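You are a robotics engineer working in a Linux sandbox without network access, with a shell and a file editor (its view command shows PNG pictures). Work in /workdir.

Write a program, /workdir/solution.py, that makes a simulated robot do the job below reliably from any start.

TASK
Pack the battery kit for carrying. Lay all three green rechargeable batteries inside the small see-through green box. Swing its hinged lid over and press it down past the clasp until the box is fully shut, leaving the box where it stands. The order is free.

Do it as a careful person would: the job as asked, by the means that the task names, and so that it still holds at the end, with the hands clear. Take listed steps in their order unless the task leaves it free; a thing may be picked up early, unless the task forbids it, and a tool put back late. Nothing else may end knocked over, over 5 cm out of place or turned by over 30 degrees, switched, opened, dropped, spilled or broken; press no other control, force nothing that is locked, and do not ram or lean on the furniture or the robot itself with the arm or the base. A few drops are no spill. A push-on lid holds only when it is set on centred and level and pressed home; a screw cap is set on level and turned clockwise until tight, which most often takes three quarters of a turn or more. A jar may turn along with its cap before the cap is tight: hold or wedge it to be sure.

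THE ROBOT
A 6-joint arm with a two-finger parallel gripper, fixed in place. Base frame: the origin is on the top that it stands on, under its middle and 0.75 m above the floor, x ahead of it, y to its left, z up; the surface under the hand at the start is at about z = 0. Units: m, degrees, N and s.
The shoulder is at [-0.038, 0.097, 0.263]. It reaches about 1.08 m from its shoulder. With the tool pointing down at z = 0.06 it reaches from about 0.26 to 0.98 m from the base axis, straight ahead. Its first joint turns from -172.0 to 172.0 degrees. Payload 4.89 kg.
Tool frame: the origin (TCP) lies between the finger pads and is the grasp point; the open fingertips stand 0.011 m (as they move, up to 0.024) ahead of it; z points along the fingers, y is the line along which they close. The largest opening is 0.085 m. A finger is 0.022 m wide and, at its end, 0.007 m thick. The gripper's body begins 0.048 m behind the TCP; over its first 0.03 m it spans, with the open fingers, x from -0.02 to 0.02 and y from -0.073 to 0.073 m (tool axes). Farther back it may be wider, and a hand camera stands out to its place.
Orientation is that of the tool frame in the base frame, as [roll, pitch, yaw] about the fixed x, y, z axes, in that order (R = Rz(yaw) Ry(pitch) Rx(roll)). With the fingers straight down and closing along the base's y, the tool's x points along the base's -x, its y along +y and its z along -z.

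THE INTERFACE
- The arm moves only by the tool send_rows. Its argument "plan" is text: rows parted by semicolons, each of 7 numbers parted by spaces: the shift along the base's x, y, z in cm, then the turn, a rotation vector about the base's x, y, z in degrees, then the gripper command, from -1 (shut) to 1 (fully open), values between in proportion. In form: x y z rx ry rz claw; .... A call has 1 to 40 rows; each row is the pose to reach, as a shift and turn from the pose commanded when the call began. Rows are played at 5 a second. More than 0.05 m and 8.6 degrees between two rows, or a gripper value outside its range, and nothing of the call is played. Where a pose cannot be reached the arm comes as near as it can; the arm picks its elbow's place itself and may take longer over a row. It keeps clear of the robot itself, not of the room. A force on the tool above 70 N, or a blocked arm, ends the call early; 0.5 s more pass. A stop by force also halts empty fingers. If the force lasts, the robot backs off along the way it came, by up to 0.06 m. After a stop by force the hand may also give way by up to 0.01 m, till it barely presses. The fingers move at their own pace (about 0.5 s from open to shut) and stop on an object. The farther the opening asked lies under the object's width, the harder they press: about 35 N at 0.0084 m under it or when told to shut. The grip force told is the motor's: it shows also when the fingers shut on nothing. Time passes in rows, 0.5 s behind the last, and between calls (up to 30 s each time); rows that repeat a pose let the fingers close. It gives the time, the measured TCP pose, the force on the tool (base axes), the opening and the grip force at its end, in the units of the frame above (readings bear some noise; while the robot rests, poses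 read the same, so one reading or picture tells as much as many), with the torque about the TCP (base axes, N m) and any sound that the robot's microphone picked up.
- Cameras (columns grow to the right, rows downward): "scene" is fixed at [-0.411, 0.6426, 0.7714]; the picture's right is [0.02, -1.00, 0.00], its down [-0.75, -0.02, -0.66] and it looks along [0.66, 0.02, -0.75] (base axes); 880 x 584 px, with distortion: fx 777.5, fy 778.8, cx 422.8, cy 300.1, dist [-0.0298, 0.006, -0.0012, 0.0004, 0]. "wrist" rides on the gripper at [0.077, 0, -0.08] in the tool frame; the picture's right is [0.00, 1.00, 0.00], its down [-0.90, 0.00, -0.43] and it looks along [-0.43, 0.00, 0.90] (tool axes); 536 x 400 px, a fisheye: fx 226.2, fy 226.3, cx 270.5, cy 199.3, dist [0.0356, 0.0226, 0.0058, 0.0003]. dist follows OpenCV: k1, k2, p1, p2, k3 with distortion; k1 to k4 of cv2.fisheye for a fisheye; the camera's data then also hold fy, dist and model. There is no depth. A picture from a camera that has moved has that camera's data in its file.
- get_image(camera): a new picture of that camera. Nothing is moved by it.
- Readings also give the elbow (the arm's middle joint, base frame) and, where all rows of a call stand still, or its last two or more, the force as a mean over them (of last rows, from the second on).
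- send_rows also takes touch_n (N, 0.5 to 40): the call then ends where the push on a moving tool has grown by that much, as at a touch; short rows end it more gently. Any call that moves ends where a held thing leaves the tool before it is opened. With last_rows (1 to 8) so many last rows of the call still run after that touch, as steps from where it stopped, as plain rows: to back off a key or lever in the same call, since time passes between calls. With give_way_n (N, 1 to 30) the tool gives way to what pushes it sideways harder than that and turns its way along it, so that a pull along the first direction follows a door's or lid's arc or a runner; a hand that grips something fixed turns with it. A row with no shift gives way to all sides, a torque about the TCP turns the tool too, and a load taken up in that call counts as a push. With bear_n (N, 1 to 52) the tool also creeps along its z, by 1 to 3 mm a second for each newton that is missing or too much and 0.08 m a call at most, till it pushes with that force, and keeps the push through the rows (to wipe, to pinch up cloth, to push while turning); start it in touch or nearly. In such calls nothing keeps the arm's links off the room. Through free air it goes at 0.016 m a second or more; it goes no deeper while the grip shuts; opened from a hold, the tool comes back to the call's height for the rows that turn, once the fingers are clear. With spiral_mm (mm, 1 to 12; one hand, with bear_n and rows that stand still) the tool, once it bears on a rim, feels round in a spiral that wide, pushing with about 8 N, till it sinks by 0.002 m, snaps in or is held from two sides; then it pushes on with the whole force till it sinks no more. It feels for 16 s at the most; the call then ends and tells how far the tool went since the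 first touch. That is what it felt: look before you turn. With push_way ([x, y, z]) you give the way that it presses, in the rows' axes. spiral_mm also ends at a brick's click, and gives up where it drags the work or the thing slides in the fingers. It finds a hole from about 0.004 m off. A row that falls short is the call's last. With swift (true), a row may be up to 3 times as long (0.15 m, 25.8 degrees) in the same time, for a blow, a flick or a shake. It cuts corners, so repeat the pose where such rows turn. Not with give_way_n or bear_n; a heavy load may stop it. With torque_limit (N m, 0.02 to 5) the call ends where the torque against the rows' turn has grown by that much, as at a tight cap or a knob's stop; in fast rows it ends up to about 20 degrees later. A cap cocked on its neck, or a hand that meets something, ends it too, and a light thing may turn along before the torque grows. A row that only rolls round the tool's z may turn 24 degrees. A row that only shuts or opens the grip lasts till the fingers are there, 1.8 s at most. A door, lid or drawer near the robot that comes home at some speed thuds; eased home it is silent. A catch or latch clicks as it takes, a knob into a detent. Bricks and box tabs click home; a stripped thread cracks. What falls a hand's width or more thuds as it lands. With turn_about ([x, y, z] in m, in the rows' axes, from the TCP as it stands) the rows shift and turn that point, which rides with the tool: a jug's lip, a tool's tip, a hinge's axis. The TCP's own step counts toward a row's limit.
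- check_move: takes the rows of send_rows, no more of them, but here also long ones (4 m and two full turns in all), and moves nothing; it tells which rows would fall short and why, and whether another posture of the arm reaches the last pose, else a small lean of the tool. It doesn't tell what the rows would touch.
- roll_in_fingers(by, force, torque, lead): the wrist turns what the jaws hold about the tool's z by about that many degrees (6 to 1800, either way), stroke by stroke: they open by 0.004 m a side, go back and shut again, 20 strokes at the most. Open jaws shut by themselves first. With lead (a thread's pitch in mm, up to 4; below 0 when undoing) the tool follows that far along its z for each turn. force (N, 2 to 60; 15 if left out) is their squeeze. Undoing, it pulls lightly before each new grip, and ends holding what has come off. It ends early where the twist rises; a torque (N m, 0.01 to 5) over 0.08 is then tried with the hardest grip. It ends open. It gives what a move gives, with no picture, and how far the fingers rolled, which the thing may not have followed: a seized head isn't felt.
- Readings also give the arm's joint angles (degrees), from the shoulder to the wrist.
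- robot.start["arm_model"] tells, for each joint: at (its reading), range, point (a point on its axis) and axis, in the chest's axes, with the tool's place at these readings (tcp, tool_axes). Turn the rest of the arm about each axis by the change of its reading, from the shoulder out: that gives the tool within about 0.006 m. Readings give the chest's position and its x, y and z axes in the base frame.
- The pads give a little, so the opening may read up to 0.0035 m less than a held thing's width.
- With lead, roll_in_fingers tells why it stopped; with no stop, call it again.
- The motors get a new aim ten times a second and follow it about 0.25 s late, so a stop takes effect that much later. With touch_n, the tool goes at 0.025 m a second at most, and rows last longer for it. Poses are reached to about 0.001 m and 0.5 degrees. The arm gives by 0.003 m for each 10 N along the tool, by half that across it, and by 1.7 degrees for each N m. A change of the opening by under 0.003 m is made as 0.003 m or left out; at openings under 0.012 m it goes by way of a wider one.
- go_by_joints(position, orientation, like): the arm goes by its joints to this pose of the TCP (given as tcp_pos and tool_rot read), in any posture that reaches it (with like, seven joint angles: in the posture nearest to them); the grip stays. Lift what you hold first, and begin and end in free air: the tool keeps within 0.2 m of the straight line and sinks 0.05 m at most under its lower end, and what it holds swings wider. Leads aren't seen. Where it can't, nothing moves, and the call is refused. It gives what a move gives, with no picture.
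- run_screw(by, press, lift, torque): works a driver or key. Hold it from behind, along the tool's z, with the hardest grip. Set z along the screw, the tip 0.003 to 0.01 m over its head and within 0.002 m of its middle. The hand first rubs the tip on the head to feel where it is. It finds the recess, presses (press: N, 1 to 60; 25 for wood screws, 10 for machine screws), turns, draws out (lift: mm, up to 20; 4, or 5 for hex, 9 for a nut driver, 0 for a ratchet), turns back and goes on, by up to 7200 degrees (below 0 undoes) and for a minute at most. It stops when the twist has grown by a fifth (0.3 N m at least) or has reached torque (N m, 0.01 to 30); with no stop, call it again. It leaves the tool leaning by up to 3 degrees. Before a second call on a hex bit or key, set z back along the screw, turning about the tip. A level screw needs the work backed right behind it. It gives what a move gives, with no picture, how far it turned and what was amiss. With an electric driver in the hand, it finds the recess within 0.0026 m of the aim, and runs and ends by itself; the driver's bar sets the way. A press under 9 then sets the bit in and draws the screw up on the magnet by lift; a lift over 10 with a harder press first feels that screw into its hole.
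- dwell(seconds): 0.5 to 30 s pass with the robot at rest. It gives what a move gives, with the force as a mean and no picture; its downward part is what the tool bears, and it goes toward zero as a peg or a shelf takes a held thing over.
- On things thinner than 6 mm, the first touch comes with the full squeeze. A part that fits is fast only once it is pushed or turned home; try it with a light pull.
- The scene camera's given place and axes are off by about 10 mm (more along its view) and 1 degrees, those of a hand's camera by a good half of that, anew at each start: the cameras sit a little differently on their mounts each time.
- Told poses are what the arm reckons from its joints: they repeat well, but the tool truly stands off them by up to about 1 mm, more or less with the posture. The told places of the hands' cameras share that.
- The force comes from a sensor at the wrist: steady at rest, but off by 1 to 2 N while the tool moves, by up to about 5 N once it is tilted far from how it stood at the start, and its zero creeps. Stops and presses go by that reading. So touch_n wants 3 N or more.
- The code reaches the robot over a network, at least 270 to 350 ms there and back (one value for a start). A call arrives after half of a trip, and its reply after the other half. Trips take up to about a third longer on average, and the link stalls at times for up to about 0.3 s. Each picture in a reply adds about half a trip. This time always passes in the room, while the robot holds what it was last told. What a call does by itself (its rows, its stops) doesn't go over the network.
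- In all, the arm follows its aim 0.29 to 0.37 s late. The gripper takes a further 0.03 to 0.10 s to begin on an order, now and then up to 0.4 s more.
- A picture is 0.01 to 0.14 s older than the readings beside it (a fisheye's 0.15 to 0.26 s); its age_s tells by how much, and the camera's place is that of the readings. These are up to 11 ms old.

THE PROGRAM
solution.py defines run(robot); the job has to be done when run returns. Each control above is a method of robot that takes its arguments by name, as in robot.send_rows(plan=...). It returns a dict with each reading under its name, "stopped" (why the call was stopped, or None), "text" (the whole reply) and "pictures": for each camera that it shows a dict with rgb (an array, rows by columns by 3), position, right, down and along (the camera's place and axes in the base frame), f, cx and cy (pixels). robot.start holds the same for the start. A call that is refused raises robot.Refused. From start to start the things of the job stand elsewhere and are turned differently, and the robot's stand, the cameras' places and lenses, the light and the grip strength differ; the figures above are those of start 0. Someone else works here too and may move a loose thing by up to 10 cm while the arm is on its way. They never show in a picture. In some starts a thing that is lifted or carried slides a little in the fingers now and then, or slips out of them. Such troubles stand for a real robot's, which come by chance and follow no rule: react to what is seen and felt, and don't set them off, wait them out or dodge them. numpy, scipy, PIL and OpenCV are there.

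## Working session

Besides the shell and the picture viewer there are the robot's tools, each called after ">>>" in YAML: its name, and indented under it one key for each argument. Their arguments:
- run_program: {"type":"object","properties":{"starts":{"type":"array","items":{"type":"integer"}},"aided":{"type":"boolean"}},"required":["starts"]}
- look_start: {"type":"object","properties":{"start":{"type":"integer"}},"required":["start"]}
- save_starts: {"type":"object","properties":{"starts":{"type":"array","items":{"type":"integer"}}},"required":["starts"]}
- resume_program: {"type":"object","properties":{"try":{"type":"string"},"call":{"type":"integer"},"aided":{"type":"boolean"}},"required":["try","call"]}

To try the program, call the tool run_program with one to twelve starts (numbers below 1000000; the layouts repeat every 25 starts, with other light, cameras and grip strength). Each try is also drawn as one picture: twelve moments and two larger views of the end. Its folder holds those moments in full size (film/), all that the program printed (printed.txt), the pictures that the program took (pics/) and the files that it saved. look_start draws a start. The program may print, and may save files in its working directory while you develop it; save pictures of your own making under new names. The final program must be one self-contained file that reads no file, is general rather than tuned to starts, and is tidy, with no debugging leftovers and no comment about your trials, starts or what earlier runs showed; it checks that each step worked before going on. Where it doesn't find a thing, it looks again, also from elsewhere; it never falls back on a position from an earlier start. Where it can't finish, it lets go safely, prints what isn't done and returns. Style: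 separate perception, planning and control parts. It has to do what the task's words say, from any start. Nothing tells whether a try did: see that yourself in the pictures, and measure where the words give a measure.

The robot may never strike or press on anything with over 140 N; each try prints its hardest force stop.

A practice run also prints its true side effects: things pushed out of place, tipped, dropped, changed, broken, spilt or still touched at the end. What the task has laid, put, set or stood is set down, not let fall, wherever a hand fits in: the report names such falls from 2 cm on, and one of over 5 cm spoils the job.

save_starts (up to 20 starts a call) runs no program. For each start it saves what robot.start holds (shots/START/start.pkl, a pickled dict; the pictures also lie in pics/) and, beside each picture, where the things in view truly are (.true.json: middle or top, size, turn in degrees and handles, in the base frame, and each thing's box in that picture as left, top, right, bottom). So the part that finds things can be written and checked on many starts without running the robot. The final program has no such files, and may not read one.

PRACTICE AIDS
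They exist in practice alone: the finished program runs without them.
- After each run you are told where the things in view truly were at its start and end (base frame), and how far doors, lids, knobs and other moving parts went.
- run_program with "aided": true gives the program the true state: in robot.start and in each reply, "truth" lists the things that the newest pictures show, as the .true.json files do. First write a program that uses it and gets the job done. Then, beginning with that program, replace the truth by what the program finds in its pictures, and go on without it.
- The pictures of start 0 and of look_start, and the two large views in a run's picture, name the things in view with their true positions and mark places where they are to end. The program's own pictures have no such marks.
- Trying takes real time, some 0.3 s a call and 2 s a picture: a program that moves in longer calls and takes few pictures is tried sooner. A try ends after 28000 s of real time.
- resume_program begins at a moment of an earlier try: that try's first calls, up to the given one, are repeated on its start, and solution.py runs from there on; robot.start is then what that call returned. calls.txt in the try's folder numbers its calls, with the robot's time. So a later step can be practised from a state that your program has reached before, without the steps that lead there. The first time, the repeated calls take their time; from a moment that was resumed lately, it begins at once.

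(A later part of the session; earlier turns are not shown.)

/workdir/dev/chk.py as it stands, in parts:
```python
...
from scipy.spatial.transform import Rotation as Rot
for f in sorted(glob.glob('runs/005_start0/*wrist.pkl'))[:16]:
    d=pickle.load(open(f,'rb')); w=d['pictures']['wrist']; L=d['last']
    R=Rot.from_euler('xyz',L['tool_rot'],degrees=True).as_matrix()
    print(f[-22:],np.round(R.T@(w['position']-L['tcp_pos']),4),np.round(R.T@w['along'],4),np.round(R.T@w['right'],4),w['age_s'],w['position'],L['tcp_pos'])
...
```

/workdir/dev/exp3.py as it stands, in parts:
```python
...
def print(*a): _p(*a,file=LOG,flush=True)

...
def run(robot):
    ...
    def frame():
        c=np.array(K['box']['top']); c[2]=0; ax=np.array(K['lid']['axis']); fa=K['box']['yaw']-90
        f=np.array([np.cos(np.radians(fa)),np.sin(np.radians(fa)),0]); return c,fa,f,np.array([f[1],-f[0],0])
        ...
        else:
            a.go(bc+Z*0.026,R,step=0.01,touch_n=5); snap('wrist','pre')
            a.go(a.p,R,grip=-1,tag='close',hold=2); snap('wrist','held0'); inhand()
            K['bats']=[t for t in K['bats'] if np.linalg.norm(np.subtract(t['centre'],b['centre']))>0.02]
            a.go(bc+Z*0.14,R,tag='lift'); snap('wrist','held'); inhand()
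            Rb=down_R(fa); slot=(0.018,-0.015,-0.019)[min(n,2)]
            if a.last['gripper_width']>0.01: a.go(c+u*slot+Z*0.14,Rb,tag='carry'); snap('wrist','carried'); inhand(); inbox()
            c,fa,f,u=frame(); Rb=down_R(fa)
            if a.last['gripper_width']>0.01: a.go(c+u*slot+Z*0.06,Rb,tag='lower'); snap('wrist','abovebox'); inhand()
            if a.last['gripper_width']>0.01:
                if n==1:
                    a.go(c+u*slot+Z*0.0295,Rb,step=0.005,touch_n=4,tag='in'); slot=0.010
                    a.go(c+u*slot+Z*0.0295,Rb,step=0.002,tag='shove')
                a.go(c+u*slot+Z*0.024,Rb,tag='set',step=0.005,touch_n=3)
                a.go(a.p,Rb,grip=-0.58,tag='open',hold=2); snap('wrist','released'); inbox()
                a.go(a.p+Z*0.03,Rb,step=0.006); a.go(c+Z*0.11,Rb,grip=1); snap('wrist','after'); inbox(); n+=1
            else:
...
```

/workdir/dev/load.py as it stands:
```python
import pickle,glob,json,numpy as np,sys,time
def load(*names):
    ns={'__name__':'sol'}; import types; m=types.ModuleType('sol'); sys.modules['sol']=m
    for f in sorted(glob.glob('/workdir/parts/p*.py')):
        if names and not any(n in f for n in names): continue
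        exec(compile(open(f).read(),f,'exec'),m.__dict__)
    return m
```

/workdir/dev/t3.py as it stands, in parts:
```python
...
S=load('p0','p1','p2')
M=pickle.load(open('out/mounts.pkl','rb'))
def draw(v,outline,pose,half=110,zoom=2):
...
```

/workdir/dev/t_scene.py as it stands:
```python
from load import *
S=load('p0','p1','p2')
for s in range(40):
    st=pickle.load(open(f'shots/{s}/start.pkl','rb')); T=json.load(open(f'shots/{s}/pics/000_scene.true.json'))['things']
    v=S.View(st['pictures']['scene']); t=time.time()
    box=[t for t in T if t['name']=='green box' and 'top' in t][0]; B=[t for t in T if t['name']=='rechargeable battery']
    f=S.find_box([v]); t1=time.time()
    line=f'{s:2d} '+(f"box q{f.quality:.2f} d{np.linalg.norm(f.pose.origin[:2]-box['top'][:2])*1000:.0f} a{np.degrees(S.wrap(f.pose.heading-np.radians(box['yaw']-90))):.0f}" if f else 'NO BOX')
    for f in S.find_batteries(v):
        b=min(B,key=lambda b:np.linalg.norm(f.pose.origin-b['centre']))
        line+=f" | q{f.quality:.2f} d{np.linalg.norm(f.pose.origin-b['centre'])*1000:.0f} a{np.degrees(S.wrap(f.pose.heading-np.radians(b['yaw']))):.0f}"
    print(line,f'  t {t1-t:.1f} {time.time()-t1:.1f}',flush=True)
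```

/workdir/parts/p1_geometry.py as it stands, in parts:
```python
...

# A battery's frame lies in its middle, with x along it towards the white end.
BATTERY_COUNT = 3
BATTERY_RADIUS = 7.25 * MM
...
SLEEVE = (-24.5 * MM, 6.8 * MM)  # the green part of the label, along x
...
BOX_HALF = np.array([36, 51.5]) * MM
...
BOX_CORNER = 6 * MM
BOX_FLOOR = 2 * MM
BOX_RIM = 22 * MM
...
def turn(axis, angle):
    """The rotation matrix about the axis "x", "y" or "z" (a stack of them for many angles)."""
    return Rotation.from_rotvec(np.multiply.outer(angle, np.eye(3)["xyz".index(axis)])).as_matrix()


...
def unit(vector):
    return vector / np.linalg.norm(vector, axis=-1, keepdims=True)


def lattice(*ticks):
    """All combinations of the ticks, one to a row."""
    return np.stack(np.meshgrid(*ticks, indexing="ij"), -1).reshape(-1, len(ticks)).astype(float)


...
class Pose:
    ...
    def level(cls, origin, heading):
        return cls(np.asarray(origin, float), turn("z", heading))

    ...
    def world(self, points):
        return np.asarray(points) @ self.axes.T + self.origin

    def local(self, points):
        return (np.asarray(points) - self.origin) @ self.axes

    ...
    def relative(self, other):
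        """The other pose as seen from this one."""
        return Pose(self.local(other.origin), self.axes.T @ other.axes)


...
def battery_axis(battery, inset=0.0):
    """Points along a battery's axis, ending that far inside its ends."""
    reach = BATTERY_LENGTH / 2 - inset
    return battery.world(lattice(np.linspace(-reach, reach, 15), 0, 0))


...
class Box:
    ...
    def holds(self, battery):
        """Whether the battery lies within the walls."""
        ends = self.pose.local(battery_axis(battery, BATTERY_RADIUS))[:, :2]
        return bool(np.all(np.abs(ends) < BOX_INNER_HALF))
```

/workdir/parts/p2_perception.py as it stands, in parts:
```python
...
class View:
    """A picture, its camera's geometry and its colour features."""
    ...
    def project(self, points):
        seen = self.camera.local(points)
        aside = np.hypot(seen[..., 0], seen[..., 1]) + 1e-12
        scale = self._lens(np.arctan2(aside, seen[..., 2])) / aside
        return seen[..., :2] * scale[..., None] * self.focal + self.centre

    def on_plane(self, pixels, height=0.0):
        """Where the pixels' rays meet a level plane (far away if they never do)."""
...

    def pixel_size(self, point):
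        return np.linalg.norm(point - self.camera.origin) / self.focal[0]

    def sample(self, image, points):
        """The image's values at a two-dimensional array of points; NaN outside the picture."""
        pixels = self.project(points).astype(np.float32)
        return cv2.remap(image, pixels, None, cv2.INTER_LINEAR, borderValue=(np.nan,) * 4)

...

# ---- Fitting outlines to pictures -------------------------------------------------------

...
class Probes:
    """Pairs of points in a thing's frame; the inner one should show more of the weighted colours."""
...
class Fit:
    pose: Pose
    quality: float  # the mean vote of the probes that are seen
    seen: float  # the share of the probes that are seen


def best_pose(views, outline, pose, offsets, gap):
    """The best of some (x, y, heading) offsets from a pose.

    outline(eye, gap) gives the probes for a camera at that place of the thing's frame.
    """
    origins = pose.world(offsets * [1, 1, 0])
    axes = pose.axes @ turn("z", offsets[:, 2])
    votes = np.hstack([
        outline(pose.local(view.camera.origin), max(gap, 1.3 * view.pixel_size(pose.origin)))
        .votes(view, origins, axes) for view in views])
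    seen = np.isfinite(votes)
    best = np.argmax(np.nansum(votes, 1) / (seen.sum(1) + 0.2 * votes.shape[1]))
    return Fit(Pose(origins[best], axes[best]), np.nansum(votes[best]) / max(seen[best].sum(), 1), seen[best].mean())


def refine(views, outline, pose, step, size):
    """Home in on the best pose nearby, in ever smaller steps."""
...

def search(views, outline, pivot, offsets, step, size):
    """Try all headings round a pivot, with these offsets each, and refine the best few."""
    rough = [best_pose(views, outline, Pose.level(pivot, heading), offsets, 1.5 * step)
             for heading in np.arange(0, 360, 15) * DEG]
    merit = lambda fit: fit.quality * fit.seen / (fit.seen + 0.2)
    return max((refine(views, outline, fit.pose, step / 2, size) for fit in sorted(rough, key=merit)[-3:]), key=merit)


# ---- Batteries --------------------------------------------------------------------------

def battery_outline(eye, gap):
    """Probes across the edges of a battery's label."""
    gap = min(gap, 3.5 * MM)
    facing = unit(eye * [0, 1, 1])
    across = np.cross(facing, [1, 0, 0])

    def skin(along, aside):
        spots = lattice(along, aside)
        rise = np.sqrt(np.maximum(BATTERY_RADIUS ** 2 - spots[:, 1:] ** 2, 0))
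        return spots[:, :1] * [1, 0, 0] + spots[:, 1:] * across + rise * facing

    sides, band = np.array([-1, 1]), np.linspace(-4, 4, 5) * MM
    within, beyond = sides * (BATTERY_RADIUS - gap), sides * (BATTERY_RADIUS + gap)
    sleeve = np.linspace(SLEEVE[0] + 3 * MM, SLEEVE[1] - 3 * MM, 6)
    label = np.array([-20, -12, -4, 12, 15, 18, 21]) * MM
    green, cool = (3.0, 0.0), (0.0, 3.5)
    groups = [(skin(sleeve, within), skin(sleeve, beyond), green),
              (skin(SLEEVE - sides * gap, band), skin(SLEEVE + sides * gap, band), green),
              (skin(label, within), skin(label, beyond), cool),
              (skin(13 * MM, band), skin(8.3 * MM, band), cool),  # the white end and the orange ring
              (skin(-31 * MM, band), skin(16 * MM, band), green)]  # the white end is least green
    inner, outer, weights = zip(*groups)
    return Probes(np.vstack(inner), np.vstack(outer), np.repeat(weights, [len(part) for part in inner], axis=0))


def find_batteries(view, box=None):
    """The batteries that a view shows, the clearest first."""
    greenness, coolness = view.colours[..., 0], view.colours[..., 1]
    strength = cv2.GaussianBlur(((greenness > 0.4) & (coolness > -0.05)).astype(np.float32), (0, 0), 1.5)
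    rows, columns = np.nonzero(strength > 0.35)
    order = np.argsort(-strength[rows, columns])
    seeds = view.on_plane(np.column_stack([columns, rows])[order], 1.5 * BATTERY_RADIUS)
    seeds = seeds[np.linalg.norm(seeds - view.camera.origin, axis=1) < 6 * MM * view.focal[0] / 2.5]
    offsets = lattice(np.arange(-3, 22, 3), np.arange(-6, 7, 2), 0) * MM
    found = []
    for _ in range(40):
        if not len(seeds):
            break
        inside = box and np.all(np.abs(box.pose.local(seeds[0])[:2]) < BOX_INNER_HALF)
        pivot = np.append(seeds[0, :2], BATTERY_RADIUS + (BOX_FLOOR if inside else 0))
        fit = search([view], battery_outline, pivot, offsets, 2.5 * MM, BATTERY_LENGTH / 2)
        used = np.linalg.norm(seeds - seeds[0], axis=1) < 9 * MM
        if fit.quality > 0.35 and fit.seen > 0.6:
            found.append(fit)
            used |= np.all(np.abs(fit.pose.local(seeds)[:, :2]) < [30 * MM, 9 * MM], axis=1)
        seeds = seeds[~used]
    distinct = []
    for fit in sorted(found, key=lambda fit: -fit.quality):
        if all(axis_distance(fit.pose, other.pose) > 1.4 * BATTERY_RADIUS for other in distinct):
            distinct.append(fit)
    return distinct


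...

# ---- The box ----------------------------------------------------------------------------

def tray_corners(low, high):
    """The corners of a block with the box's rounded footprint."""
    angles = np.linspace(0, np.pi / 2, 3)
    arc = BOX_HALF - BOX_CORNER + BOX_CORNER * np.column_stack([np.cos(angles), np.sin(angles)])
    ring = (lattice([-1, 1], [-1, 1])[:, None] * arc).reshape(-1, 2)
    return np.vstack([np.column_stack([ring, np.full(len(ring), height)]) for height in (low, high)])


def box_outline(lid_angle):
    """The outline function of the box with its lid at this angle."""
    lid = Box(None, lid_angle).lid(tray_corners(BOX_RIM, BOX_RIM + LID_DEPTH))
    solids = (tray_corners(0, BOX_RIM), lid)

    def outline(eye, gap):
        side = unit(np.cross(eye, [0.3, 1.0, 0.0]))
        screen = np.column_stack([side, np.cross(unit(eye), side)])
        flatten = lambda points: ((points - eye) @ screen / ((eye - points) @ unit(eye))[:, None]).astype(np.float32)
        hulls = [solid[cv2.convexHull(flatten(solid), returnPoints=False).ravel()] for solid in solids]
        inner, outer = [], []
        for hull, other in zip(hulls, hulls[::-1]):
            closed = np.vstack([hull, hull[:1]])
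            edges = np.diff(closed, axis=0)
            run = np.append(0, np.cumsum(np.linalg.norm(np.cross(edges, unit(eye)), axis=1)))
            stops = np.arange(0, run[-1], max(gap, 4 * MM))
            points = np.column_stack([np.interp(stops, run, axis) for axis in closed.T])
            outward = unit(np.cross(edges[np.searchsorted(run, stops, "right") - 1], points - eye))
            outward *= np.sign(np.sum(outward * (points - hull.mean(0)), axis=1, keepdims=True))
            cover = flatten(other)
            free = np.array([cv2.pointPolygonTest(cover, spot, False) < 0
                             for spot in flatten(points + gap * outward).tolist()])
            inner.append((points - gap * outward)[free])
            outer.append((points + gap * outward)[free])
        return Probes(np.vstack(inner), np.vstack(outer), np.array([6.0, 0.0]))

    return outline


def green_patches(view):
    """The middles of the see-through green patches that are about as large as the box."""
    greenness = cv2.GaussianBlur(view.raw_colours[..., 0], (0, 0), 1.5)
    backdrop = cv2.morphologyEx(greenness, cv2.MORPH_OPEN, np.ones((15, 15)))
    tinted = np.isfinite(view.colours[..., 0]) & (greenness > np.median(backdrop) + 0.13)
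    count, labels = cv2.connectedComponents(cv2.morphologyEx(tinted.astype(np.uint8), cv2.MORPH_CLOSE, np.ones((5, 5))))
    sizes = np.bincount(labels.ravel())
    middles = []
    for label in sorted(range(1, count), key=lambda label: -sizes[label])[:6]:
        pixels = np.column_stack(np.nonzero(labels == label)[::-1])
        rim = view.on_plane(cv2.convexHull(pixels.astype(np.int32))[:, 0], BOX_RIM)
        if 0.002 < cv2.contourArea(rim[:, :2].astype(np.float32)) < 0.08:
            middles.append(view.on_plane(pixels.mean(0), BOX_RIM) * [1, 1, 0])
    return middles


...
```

View /workdir/out/a.png

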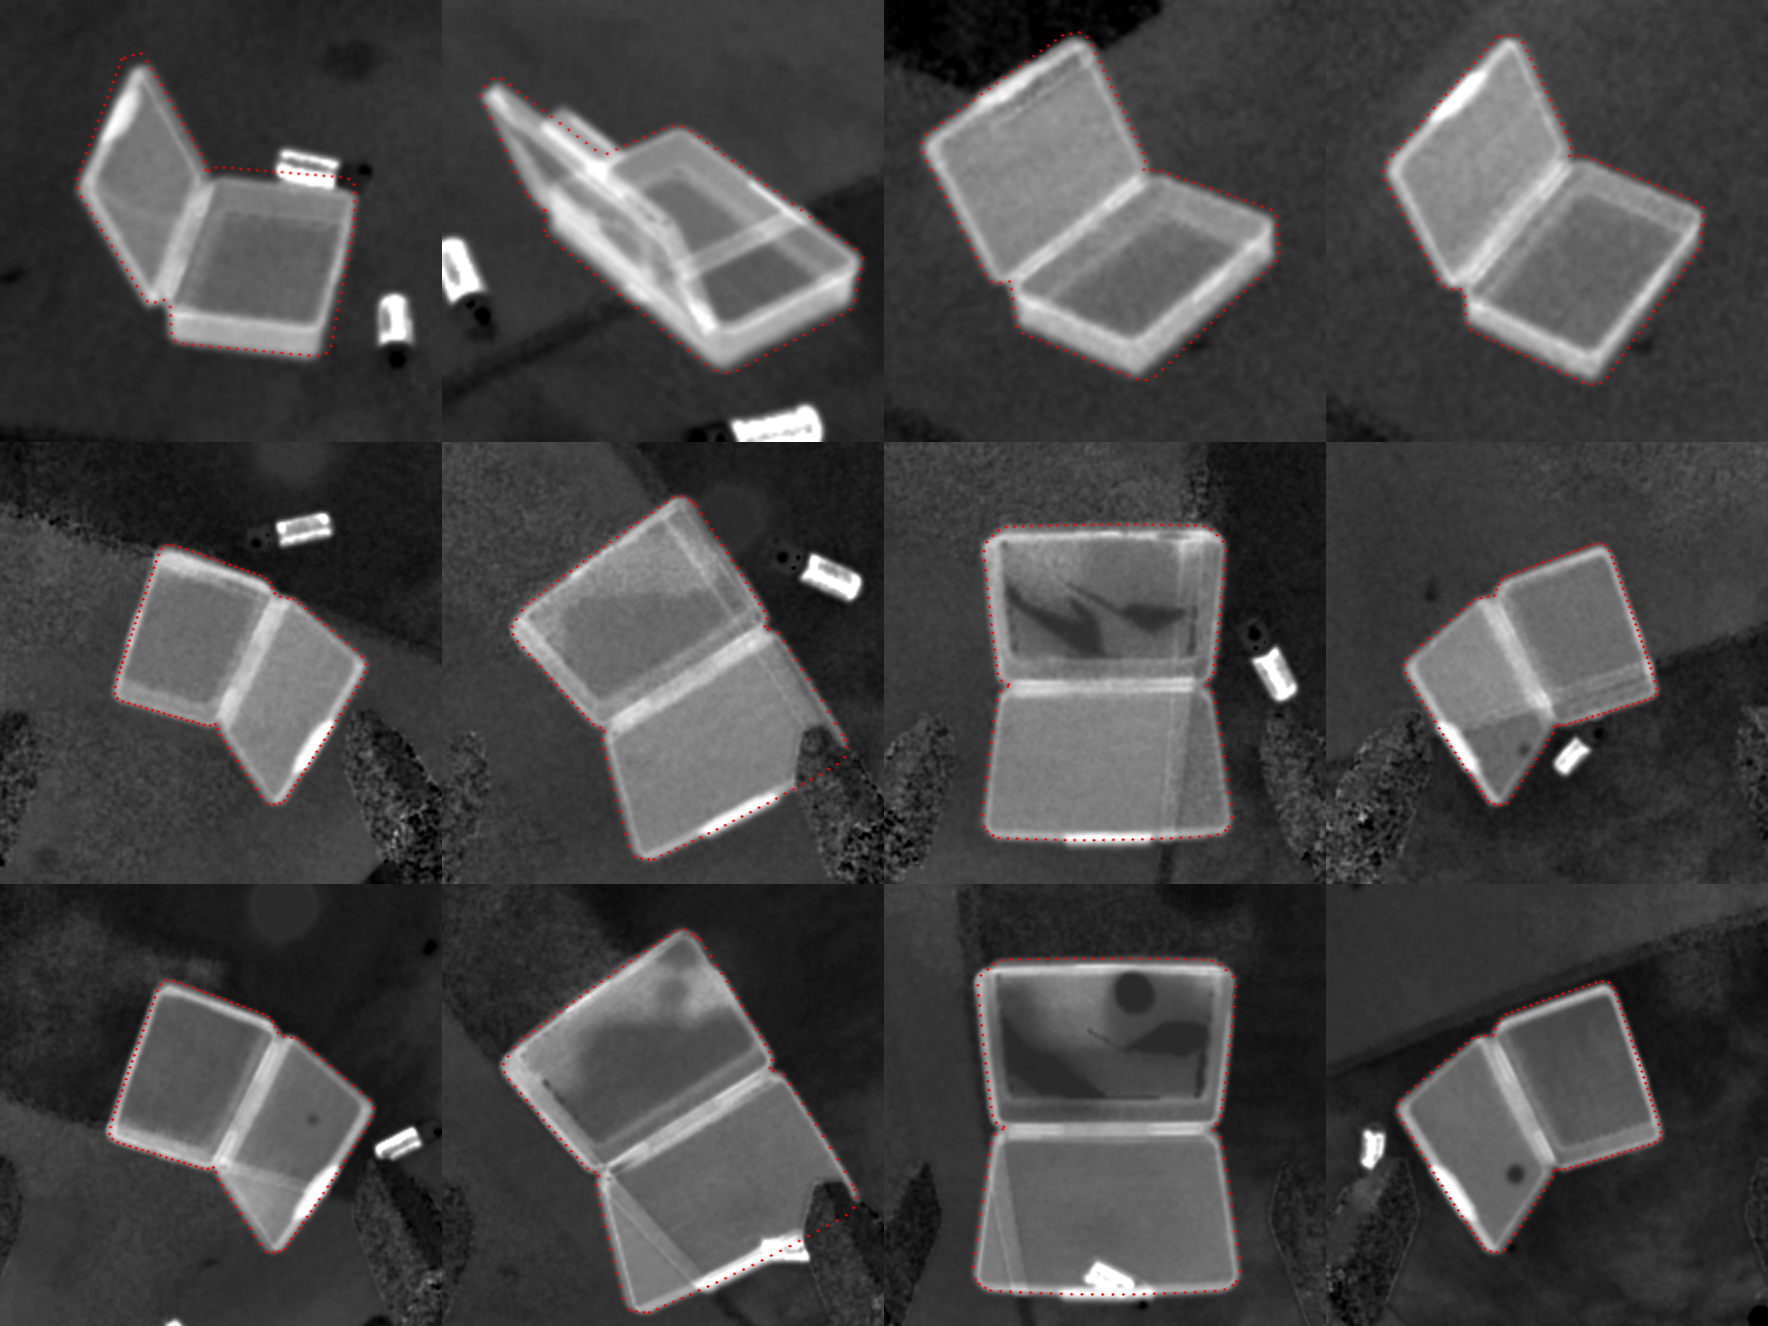

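```bash
cd /workdir; python - <<'EOF'
p='parts/p2_perception.py'; s=open(p).read()
s=s.replace('''    def pixel_size(self, point):
        return np.linalg.norm(point - self.camera.origin) / self.focal[0]
''','''    def vagueness(self, point):
        """How far an edge may seem to lie from its true place, at the distance of this point."""
        return (1.3 if self.on_hand else 2.2) * np.linalg.norm(point - self.camera.origin) / self.focal[0]
''')
s=s.replace("max(gap, 1.3 * view.pixel_size(pose.origin))","max(gap, view.vagueness(pose.origin))")
a=s.index("def battery_outline"); b=s.index("def find_batteries")
s=s[:a]+'''def battery_skin(eye, along, aside):
    """Points on the side of a battery that faces the eye, given along and across its axis."""
    facing = unit(eye * [0, 1, 1])
    spots = lattice(along, aside)
    rise = np.sqrt(np.maximum(BATTERY_RADIUS ** 2 - spots[:, 1:] ** 2, 0))
    return spots[:, :1] * [1, 0, 0] + spots[:, 1:] * np.cross(facing, [1, 0, 0]) + rise * facing


def battery_outline(eye, gap):
    """Probes across the edges of a battery's label."""
    gap = min(gap, 3 * MM)
    sides, band = np.array([-1, 1]), np.linspace(-4, 4, 5) * MM
    within, beyond = sides * (BATTERY_RADIUS - gap), sides * (BATTERY_RADIUS + gap)
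    sleeve = np.linspace(SLEEVE[0] + 3 * MM, SLEEVE[1] - 3 * MM, 6)
    label = np.array([-20, -12, -4, 12, 15, 18, 21]) * MM
    green, cool = (3.0, 0.0), (0.0, 3.5)
    groups = [((sleeve, within), (sleeve, beyond), green),
              ((SLEEVE - sides * gap, band), (SLEEVE + sides * gap, band), green),
              ((label, within), (label, beyond), cool),
              ((13 * MM, band), (8.3 * MM, band), cool),  # the white end against the orange ring
              ((-31 * MM, band), (16 * MM, band), green)]  # the white end is the least green
    inner = [battery_skin(eye, *group[0]) for group in groups]
    outer = [battery_skin(eye, *group[1]) for group in groups]
    weights = np.repeat([group[2] for group in groups], [len(part) for part in inner], axis=0)
    return Probes(np.vstack(inner), np.vstack(outer), weights)


def has_label_colours(view, battery):
    """Whether a bluish green sleeve and a white end show at this pose, which leaves do not."""
    def colours(first, last):
        skin = battery_skin(battery.local(view.camera.origin), np.linspace(first, last, 8), np.arange(-3, 4) * MM)
        return view.sample(view.raw_colours, battery.world(skin)[None])[0].mean(0)

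    sleeve, end = colours(-22 * MM, 4 * MM), colours(12 * MM, 22 * MM)
    return sleeve[0] > 0.25 and sleeve[1] > -0.07 and end[0] < 0.5 * sleeve[0] and end[1] > -0.3


'''+s[b:]
s=s.replace("if fit.quality > 0.35 and fit.seen > 0.6:","if fit.quality > 0.35 and fit.seen > 0.6 and has_label_colours(view, fit.pose):")
s=s.replace('''# ---- The box ---''','''def battery_in_hand(view, tool, expected):
    """Fit the held battery, which may have slid or swung between the pads; poses in the tool's frame."""
    slides, swings = lattice(np.arange(-24, 24.1, 0.5) * MM, np.arange(-60, 61, 2) * DEG).T
    axes = turn("y", swings) @ expected.axes
    origins = expected.origin + axes[:, :, 0] * slides[:, None]
    probes = battery_outline((tool @ expected).local(view.camera.origin), 1.2 * MM)
    votes = np.nan_to_num(probes.votes(view, tool.world(origins), tool.axes @ axes, view.raw_colours)).mean(1)
    best = np.argmax(votes - 0.1 * np.abs(swings))
    return Fit(Pose(origins[best], axes[best]), votes[best], 1.0)


# ---- The box ---''')
s=s.replace('''        if 0.002 < cv2.contourArea(rim[:, :2].astype(np.float32)) < 0.08:
            middles.append(view.on_plane(pixels.mean(0), BOX_RIM) * [1, 1, 0])
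''','''        middle = view.on_plane(pixels.mean(0), BOX_RIM) * [1, 1, 0]
        if 0.002 < cv2.contourArea(rim[:, :2].astype(np.float32)) < 0.08 and np.linalg.norm(middle) < WORK_RADIUS:
            middles.append(middle)
''')
s=s.replace("seeds = seeds[np.linalg.norm(seeds - view.camera.origin, axis=1) < 6 * MM * view.focal[0] / 2.5]","seeds = seeds[np.linalg.norm(seeds, axis=1) < WORK_RADIUS]")
s+='''

def lid_angle_in(view, box):
    """The lid's angle that suits a view best, and how well."""
    angles = np.arange(0, 126, 5) * DEG
    fits = [best_pose([view], box_outline(angle), box.pose, np.zeros((1, 3)), 2.5 * MM) for angle in angles]
    best = int(np.argmax([fit.quality for fit in fits]))
    return angles[best], fits[best].quality
'''
open(p,'w').write(s)
p='parts/p1_geometry.py'; s=open(p).read()
s=s.replace("# A battery's frame","WORK_RADIUS = 1.2  # things farther from the base than this are not part of the job\n\n# A battery's frame")
open(p,'w').write(s)
EOF
python dev/t_scene.py | awk '{print}' | cut -c1-130 | awk -F'|' 'NF!=4 || /q0\.[0-5]/'
cat > dev/t_wrist.py <<'EOF'
from load import *
from collections import defaultdict
import re
S=load('p0','p1','p2')
M=pickle.load(open('out/mounts.pkl','rb')); np.set_printoptions(precision=2,suppress=True,linewidth=150)
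E=defaultdict(list); miss=defaultdict(list); false=[]
for run,m in M.items():
    for fn in sorted(glob.glob(run+'/*wrist.pkl')):
        tag=re.sub(r'-?\d+$','',fn.split('_')[-2]) if 'cal' in fn else fn.split('_')[-2]
        d=pickle.load(open(fn,'rb')); v=S.View(d['pictures']['wrist'],m); K=d['known']; tb=K['box']
        box=S.Box(S.Pose.level([*tb['top'][:2],0],np.radians(tb['yaw']-90)),np.radians(K['lid']['now']))
        tool=S.Pose(np.array(d['last']['tcp_pos']),S.Rotation.from_euler('xyz',d['last']['tool_rot'],degrees=True).as_matrix())
        if tag in('cal','after','carried','full','end','abovebox'):
            f=S.refine([v],S.box_outline(box.lid_angle),S.Pose.level(box.pose.origin+[.004,-.003,0],box.pose.heading+.05),0.003,0.05)
            r=box.pose.relative(f.pose); E['box '+tag].append([*r.origin[:2]*1000,np.degrees(r.heading),f.quality,f.seen,np.degrees(S.lid_angle_in(v,box)[0]-box.lid_angle)])
        if tag in('cal','bat15','bat7','after','full','carried'):
            F=S.find_batteries(v,box); B=K['seen']
            for f in F:
                b=min(B,key=lambda b:np.linalg.norm(f.pose.origin-b['centre']),default=None)
                if b is None or np.linalg.norm(f.pose.origin-b['centre'])>0.03: false.append((fn[9:],round(f.quality,2),f.pose.origin)); continue
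                r=S.Pose.level(b['centre'],np.radians(b['yaw'])).relative(f.pose); dist=np.linalg.norm(f.pose.origin-v.camera.origin)
                E['bat '+('in ' if box.holds(f.pose) else 'out ')+('near' if dist<0.27 else 'far')].append([*r.origin[:2]*1000,np.degrees(r.heading),f.quality,f.seen])
            for b in B:
                P=S.Pose.level(b['centre'],np.radians(b['yaw']))
                if np.isfinite(v.sample(v.colours,S.battery_axis(P)[None])).all() and b['centre'][2]<0.02 and not any(np.linalg.norm(f.pose.origin-b['centre'])<0.02 for f in F): miss[tag].append((fn[9:-10],round(np.linalg.norm(v.camera.origin-b['centre']),2)))
        if tag in('held','carried','abovebox','held0'):
            b=min(K['seen'],key=lambda b:np.linalg.norm(b['centre']-tool.origin)); T=tool.relative(S.Pose.level(b['centre'],np.radians(b['yaw'])))
            ex=S.Pose(np.array([0,0,0.01875]),np.diag([1.,-1,-1]) if T.axes[0,0]>0 else np.diag([-1.,1,-1]))
            f=S.battery_in_hand(v,tool,ex); E['hand '+tag].append([*(f.pose.origin-T.origin)*1000,np.degrees(np.arcsin(f.pose.axes[2,0])),f.quality])
for k,e in sorted(E.items()): print(k,len(e)); print(np.percentile(e,[0,3,50,97,100],axis=0).T.tolist().__repr__() if 0 else ' '.join(str(r) for r in np.percentile(e,[0,3,50,97,100],axis=0).T))
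print(dict(miss)); print(false)
EOF
time python dev/t_wrist.py
```

```text
 0 box q0.89 d3 a1 | q0.86 d7 a-1 | q0.84 d2 a1 | q0.83 d7 a-1 | q0.55 d365 a143 | q0.50 d356 a-154   t 0.2 1.0
 3 box q0.92 d20 a0 | q0.88 d23 a1 | q0.85 d21 a3 | q0.82 d19 a3 | q0.59 d180 a-14 | q0.54 d220 a28   t 0.2 1.2
 6 box q0.92 d3 a-0 | q0.88 d5 a-0 | q0.86 d5 a-3 | q0.81 d1 a-4 | q0.58 d181 a-71 | q0.39 d135 a6   t 0.3 0.6
13 box q0.91 d12 a0 | q0.89 d12 a-3 | q0.86 d13 a2 | q0.79 d11 a-4 | q0.41 d142 a141   t 0.2 0.9
15 box q0.85 d19 a-0 | q0.82 d18 a-1 | q0.79 d19 a-4 | q0.78 d22 a2 | q0.60 d227 a88   t 0.2 0.4
21 box q0.92 d15 a1 | q0.88 d12 a4 | q0.83 d18 a2 | q0.83 d14 a-1 | q0.51 d258 a16   t 0.2 0.3
23 box q0.87 d10 a1 | q0.86 d8 a2 | q0.78 d14 a-2 | q0.61 d14 a2 | q0.56 d315 a62 | q0.51 d275 a-120 | q0.48 d304 a-48 | q0.42 d32
34 box q0.88 d17 a1 | q0.87 d7 a-4 | q0.68 d22 a-0 | q0.67 d18 a-0 | q0.45 d225 a174   t 0.2 1.0
36 box q0.89 d16 a-0 | q0.86 d18 a0 | q0.81 d17 a-1 | q0.79 d19 a-1 | q0.57 d360 a71   t 0.2 0.8
bat in far 10
[-2.86 -2.53 -0.59  0.95  1.31] [-5.18 -5.02 -1.14  0.68  0.72] [-4.26 -3.88 -1.61  2.81  3.58] [0.6  0.61 0.67 0.73 0.73] [0.98 0.98 1.   1.   1.  ]
bat in near 185
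[-1.22 -1.02 -0.11  0.86  1.45] [-1.54 -1.3  -0.02  0.95  1.35] [-1.43 -0.72  0.36  1.79  3.22] [0.42 0.48 0.6  0.7  0.79] [0.65 0.74 1.   1.   1.  ]
bat out far 157
[-3.1  -2.24 -0.21  2.01  2.91] [-2.5  -1.4   0.23  2.2   5.73] [-5.45 -3.05 -0.07  4.43  7.26] [0.58 0.62 0.73 0.84 0.91] [0.61 0.66 1.   1.   1.  ]
bat out near 110
[-2.64 -1.45 -0.04  1.16  1.35] [-1.35 -1.09  0.23  1.19  1.22] [-1.43 -1.05 -0.13  0.77  1.14] [0.61 0.65 0.72 0.84 0.86] [0.61 0.68 1.   1.   1.  ]
box abovebox 46
[-4.89 -4.8  -1.31  0.8   1.19] [-2.67 -2.31 -0.11  1.2   1.37] [-3.8  -1.77  0.07  3.78  4.37] [0.56 0.57 0.66 0.76 0.77] [0.35 0.35 0.37 0.39 0.41] [-80. -80. -75. -65. -45.]
box after 46
[-4.48 -4.05 -2.87  0.26  0.38] [-1.18 -1.18 -0.12  0.86  1.06] [-0.57 -0.36  0.29  1.07  1.15] [0.66 0.67 0.73 0.77 0.8 ] [0.42 0.42 0.45 0.49 0.5 ] [-115.  -65.  -60.  -55.  -55.]
box cal 112
[-3.73 -3.09 -0.1   1.31  1.77] [-2.52 -2.2  -0.04  1.76  2.15] [-0.79 -0.57  0.29  0.86  1.15] [0.68 0.7  0.77 0.83 0.86] [0.45 0.46 0.52 0.76 0.77] [-60. -60.   0.   0.  10.]
box carried 46
[-3.51 -3.1  -1.79 -0.24  0.33] [-1.17 -0.8   0.13  1.21  1.45] [-0.79 -0.71  0.5   1.29  1.58] [0.67 0.68 0.74 0.79 0.8 ] [0.5  0.5  0.53 0.57 0.58] [-115.  -94.  -45.   10.   10.]
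box end 16
[-3.63 -3.56 -2.17 -1.49 -1.39] [-1.16 -1.1  -0.29  0.71  0.88] [-0.79 -0.59  0.07  1.31  1.79] [0.74 0.75 0.77 0.81 0.81] [0.59 0.6  0.64 0.68 0.68] [0.   0.   0.   2.75 5.  ]
box full 16
[-3.36 -3.18 -1.99 -0.14  0.14] [-0.8  -0.73  0.04  1.03  1.07] [-0.36 -0.36  0.29  1.48  1.58] [0.66 0.66 0.76 0.8  0.8 ] [0.5  0.5  0.53 0.57 0.57] [-115.   -88.   -50.    -4.5    0. ]
hand abovebox 46
[-1.5  -1.08  0.32  1.68  3.75] [-0.88 -0.69  0.02  0.67  0.99] [-1.62 -1.13 -0.35  0.71  0.95] [-14.  -4.  -1.   2.   2.] [0.49 0.51 0.56 0.63 0.68]
hand carried 46
[-1.63 -1.29  0.6   2.48  4.01] [-0.74 -0.67  0.07  0.71  0.74] [-1.37 -1.27 -0.39  0.91  1.18] [-14.  -13.3   0.    4.    4. ] [0.41 0.42 0.52 0.64 0.65]
hand held 46
[-1.39 -0.88  1.05  4.63  5.07] [-1.25 -1.    0.02  0.78  1.1 ] [-2.97 -1.93 -0.47  0.66  0.95] [-16. -14.   0.   4.   4.] [0.48 0.51 0.63 0.7  0.75]
hand held0 46
[-1.1  -0.97  1.89  8.36 10.29] [-1.06 -0.94 -0.04  0.91  1.06] [-5.38 -4.59 -0.83  0.34  0.67] [-28.  -25.9  -1.    4.   14. ] [0.47 0.53 0.62 0.72 0.73]
{'cal': [('start11/05_cal70', np.float64(0.3)), ('start11/06_cal70', np.float64(0.49)), ('start9/01_cal-70', np.float64(0.49))], 'bat15': [('start11/19_bat15', np.float64(0.27))], 'after': [('start13/39_after', np.float64(0.2))]}
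[('start7/08_bat15_wrist.pkl', np.float64(0.59), array([ 1.04, -0.6 ,  0.01])), ('start7/08_bat15_wrist.pkl', np.float64(0.54), array([ 1.02, -0.54,  0.01])), ('start13/00_cal0_wrist.pkl', np.float64(0.65), array([1.13, 0.28, 0.01]))]
real	1m6.449s
user	1m4.339s
sys	0m2.131s
```

```bash
cd /workdir; cat > dev/t4.py <<'EOF'
from load import *
import cv2
S=load('p0','p1','p2')
M=pickle.load(open('out/mounts.pkl','rb')); ims=[]
def crop(v,P,pose=None,half=45,z=3):
    c=v.project(np.asarray(P)); rgb=np.clip(255*(v.rgb[:,:,::-1]/255.)**.7,0,255).astype(np.uint8); g=v.raw_colours
    G=lambda x:cv2.cvtColor(np.clip(x*255,0,255).astype(np.uint8),cv2.COLOR_GRAY2BGR)
    out=[cv2.resize(cv2.getRectSubPix(im,(2*half,2*half),tuple(map(float,c))),None,fx=z,fy=z,interpolation=cv2.INTER_CUBIC) for im in (rgb,G((g[...,0]+.1)/.8),G(g[...,1]+.6))]
    if pose is not None:
        Pr=S.battery_outline(pose.local(v.camera.origin),0.001)
        for p in v.project(pose.world((Pr.inner+Pr.outer)[:-5]/2)): cv2.circle(out[1],tuple(((p-c+half)*z).astype(int)),1,(0,0,255),-1)
    return np.vstack(out)
if __name__=='__main__':
  for run,k in (('runs/007_start11','05'),('runs/007_start11','19'),('runs/007_start13','39')):
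    d=pickle.load(open(glob.glob(run+f'/{k}*')[0],'rb')); v=S.View(d['pictures']['wrist'],M[run]); F=S.find_batteries(v)
    for b in d['known']['seen']:
        P=S.Pose.level(b['centre'],np.radians(b['yaw']))
        if np.isfinite(v.sample(v.colours,S.battery_axis(P)[None])).all() and not any(np.linalg.norm(f.pose.origin-b['centre'])<0.02 for f in F):
            f=S.refine([v],S.battery_outline,P,0.001,0.025); print(f.quality,f.seen,S.has_label_colours(v,f.pose)); ims.append(crop(v,b['centre'],f.pose))
  for run,m in M.items():
    for fn in sorted(glob.glob(run+'/*_carried_*')+glob.glob(run+'/*_held_*')):
        d=pickle.load(open(fn,'rb')); v=S.View(d['pictures']['wrist'],m); K=d['known']
        tool=S.Pose(np.array(d['last']['tcp_pos']),S.Rotation.from_euler('xyz',d['last']['tool_rot'],degrees=True).as_matrix())
        b=min(K['seen'],key=lambda b:np.linalg.norm(b['centre']-tool.origin)); T=tool.relative(S.Pose.level(b['centre'],np.radians(b['yaw'])))
        ex=S.Pose(np.array([0,0,0.01875]),np.diag([1.,-1,-1]) if T.axes[0,0]>0 else np.diag([-1.,1,-1]))
        f=S.battery_in_hand(v,tool,ex)
        if abs(f.pose.axes[2,0])>0.15 and len(ims)<7: ims.append(crop(v,b['centre'],tool@f.pose)); print(fn,b['tilt'])
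  cv2.imwrite('out/a.png',np.hstack(ims))
EOF
python dev/t4.py
```

```text
0.7946272282945391 0.5652173913043478 False
0.8195016712072851 0.7391304347826086 False
0.612696835188909 0.782608695652174 True
runs/006_start3/13_held_wrist.pkl 3
runs/006_start3/24_held_wrist.pkl 2
runs/006_start3/25_carried_wrist.pkl 3
runs/006_start5/24_held_wrist.pkl 3
```

View /workdir/out/a.png

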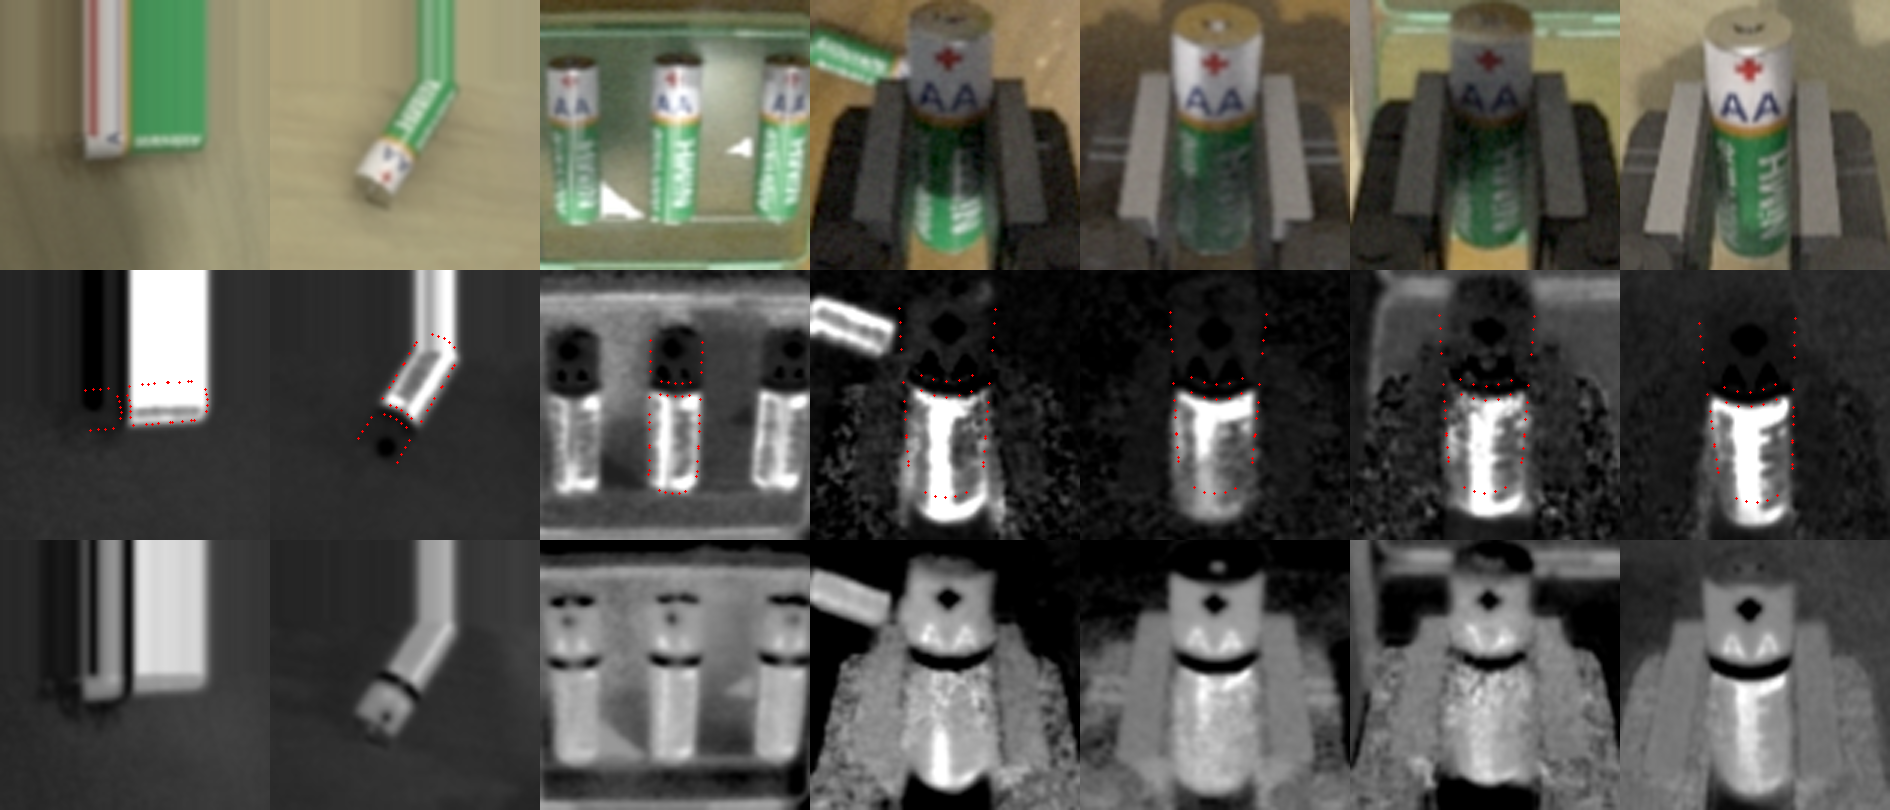

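```bash
cd /workdir; python - <<'EOF'
p='parts/p2_perception.py'; s=open(p).read()
a=s.index("def search("); b=s.index("# ---- Batteries")
s=s[:a]+'''def search(views, outline, pivot, offsets, step, size):
    """Try all headings round a pivot, with these offsets each, and refine the three best peaks."""
    rough = [best_pose(views, outline, Pose.level(pivot, heading), offsets, 1.5 * step)
             for heading in np.arange(0, 360, 15) * DEG]
    peaks = [fit for index, fit in enumerate(rough)
             if fit.merit >= max(rough[index - 1].merit, rough[(index + 1) % len(rough)].merit)]
    peaks.sort(key=lambda fit: -fit.merit)
    return max((refine(views, outline, fit.pose, step / 2, size) for fit in peaks[:3]), key=lambda fit: fit.merit)


'''+s[b:]
s=s.replace('''    seen: float  # the share of the probes that are seen
''','''    seen: float  # the share of the probes that are seen

    @property
    def merit(self):
        return self.quality * self.seen / (self.seen + 0.2)
''')
s=s.replace('''def battery_outline(eye, gap):
    """Probes across the edges of a battery's label."""''','''def battery_outline(eye, gap, with_sides=True):
    """Probes across the edges of a battery's label."""''')
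s=s.replace('''    groups = [((sleeve, within), (sleeve, beyond), green),
              ((SLEEVE - sides * gap, band), (SLEEVE + sides * gap, band), green),
              ((label, within), (label, beyond), cool),
              ((13 * MM, band), (8.3 * MM, band), cool),  # the white end against the orange ring
              ((-31 * MM, band), (16 * MM, band), green)]  # the white end is the least green
''','''    groups = [((SLEEVE - sides * gap, band), (SLEEVE + sides * gap, band), green),
              ((12 * MM, band), (8.3 * MM, band), cool)]  # the white end against the orange ring
    if with_sides:
        groups += [((sleeve, within), (sleeve, beyond), green),
                   ((label, within), (label, beyond), cool),
                   ((-31 * MM, band), (16 * MM, band), green)]  # the white end is the least green
''')
s=s.replace("local(view.camera.origin), 1.2 * MM)","local(view.camera.origin), 1.2 * MM, with_sides=False)")
a=s.index("def has_label_colours"); b=s.index("def find_batteries")
s=s[:a]+'''def has_label_colours(view, battery):
    """Whether a bluish green sleeve and a white end show at this pose, with no leaf green around."""
    def colours(along, aside):
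        skin = battery_skin(battery.local(view.camera.origin), np.multiply(along, MM), np.multiply(aside, MM))
        return view.sample(view.raw_colours, battery.world(skin)[None])[0]

    sleeve = colours(range(-22, 5, 3), range(-3, 4)).mean(0)
    end = colours(range(12, 23, 2), range(-3, 4)).mean(0)
    around = colours(range(-40, 41, 4), [-24, -20, -16, -12, 12, 16, 20, 24])
    leafy = np.mean((around[:, 0] > 0.45) & (around[:, 1] < -0.03))
    return sleeve[0] > 0.25 and sleeve[1] > -0.07 and end[0] < 0.5 * sleeve[0] and end[1] > -0.3 and leafy < 0.06


'''+s[b:]
s=s.replace('''def tray_corners(low, high):
    """The corners of a block with the box's rounded footprint."""
    angles = np.linspace(0, np.pi / 2, 3)
    arc = BOX_HALF - BOX_CORNER + BOX_CORNER * np.column_stack([np.cos(angles), np.sin(angles)])
    ring = (lattice([-1, 1], [-1, 1])[:, None] * arc).reshape(-1, 2)
    return np.vstack([np.column_stack([ring, np.full(len(ring), height)]) for height in (low, high)])
''','''def tray_corners(rim, base):
    """The corners of a tray with the box's rounded footprint, given the heights of its rim and base."""
    angles = np.linspace(0, np.pi / 2, 3)
    arc = BOX_HALF - BOX_CORNER + BOX_CORNER * np.column_stack([np.cos(angles), np.sin(angles)])
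    rings = [(lattice([-1, 1], [-1, 1])[:, None] * (arc - inset)).reshape(-1, 2) for inset in (0, BOX_TAPER)]
    return np.vstack([np.column_stack([ring, np.full(len(ring), height)]) for ring, height in zip(rings, (rim, base))])
''')
s=s.replace("tray_corners(0, BOX_RIM)","tray_corners(BOX_RIM, 0)")
open(p,'w').write(s)
p='parts/p1_geometry.py'; s=open(p).read()
s=s.replace("BOX_FLOOR =","BOX_TAPER = 1.5 * MM\nBOX_FLOOR =")
open(p,'w').write(s)
EOF
cat > dev/t5.py <<'EOF'
from load import *
from scipy.optimize import minimize
S=load('p0','p1','p2')
M=pickle.load(open('out/mounts.pkl','rb')); D=[]
for run,m in M.items():
    for fn in sorted(glob.glob(run+'/0[0-6]*wrist.pkl')):
        d=pickle.load(open(fn,'rb')); v=S.View(d['pictures']['wrist'],m); tb=d['known']['box']
        v.colours=v.raw_colours if fn.split('/')[-1][:2] in('00','03') else v.colours
        D.append((v,S.Pose.level([*tb['top'][:2],0],np.radians(tb['yaw']-90))))
def q(x):
    S.BOX_HALF=x[:2]*.001; S.BOX_TAPER=x[2]*.001; S.LID_DEPTH=x[3]*.001; S.BOX_CORNER=x[4]*.001; S.HINGE=np.array([-x[5],0,x[6]])*.001; S.BOX_RIM=x[7]*.001
    o=S.box_outline(S.LID_OPEN)
    return -np.mean([S.best_pose([v],o,P,np.zeros((1,3)),0).quality for v,P in D])
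x=np.array([36,51.5,1.5,8,6,36,22,22.]); best=q(x); print(best)
for step in (1,1,.5,.5):
    for i in range(8):
        for sg in (1,-1):
            while True:
                y=x.copy(); y[i]+=sg*step; r=q(y)
                if r<best-2e-4: best,x=r,y
                else: break
    print(x,best)
EOF
python dev/t5.py; python dev/t_scene.py | cut -c1-130 | awk -F'|' 'NF!=4 || /q0\.[0-5]/'
```

```text
-0.686925235233217
[37.  51.5  1.5  9.   6.  36.  22.  23. ] -0.7554622901967795
[37.  51.5  1.5  9.   6.  36.  23.  23. ] -0.7572142365845342
[37.  51.5  1.5  9.   6.  36.  22.5 22.5] -0.7577405317773565
[37.  51.5  1.5  9.   6.  36.  22.5 22.5] -0.7577405317773565
 6 box q0.90 d3 a-0 | q0.88 d5 a-0 | q0.85 d5 a-3 | q0.81 d1 a-4 | q0.40 d135 a6   t 0.2 0.6
13 box q0.92 d12 a0 | q0.88 d12 a-4 | q0.85 d14 a2 | q0.78 d11 a-4 | q0.41 d142 a140   t 0.2 0.8
23 box q0.89 d10 a1 | q0.86 d8 a2 | q0.77 d13 a-3 | q0.60 d14 a2 | q0.36 d251 a10   t 0.2 1.4
```

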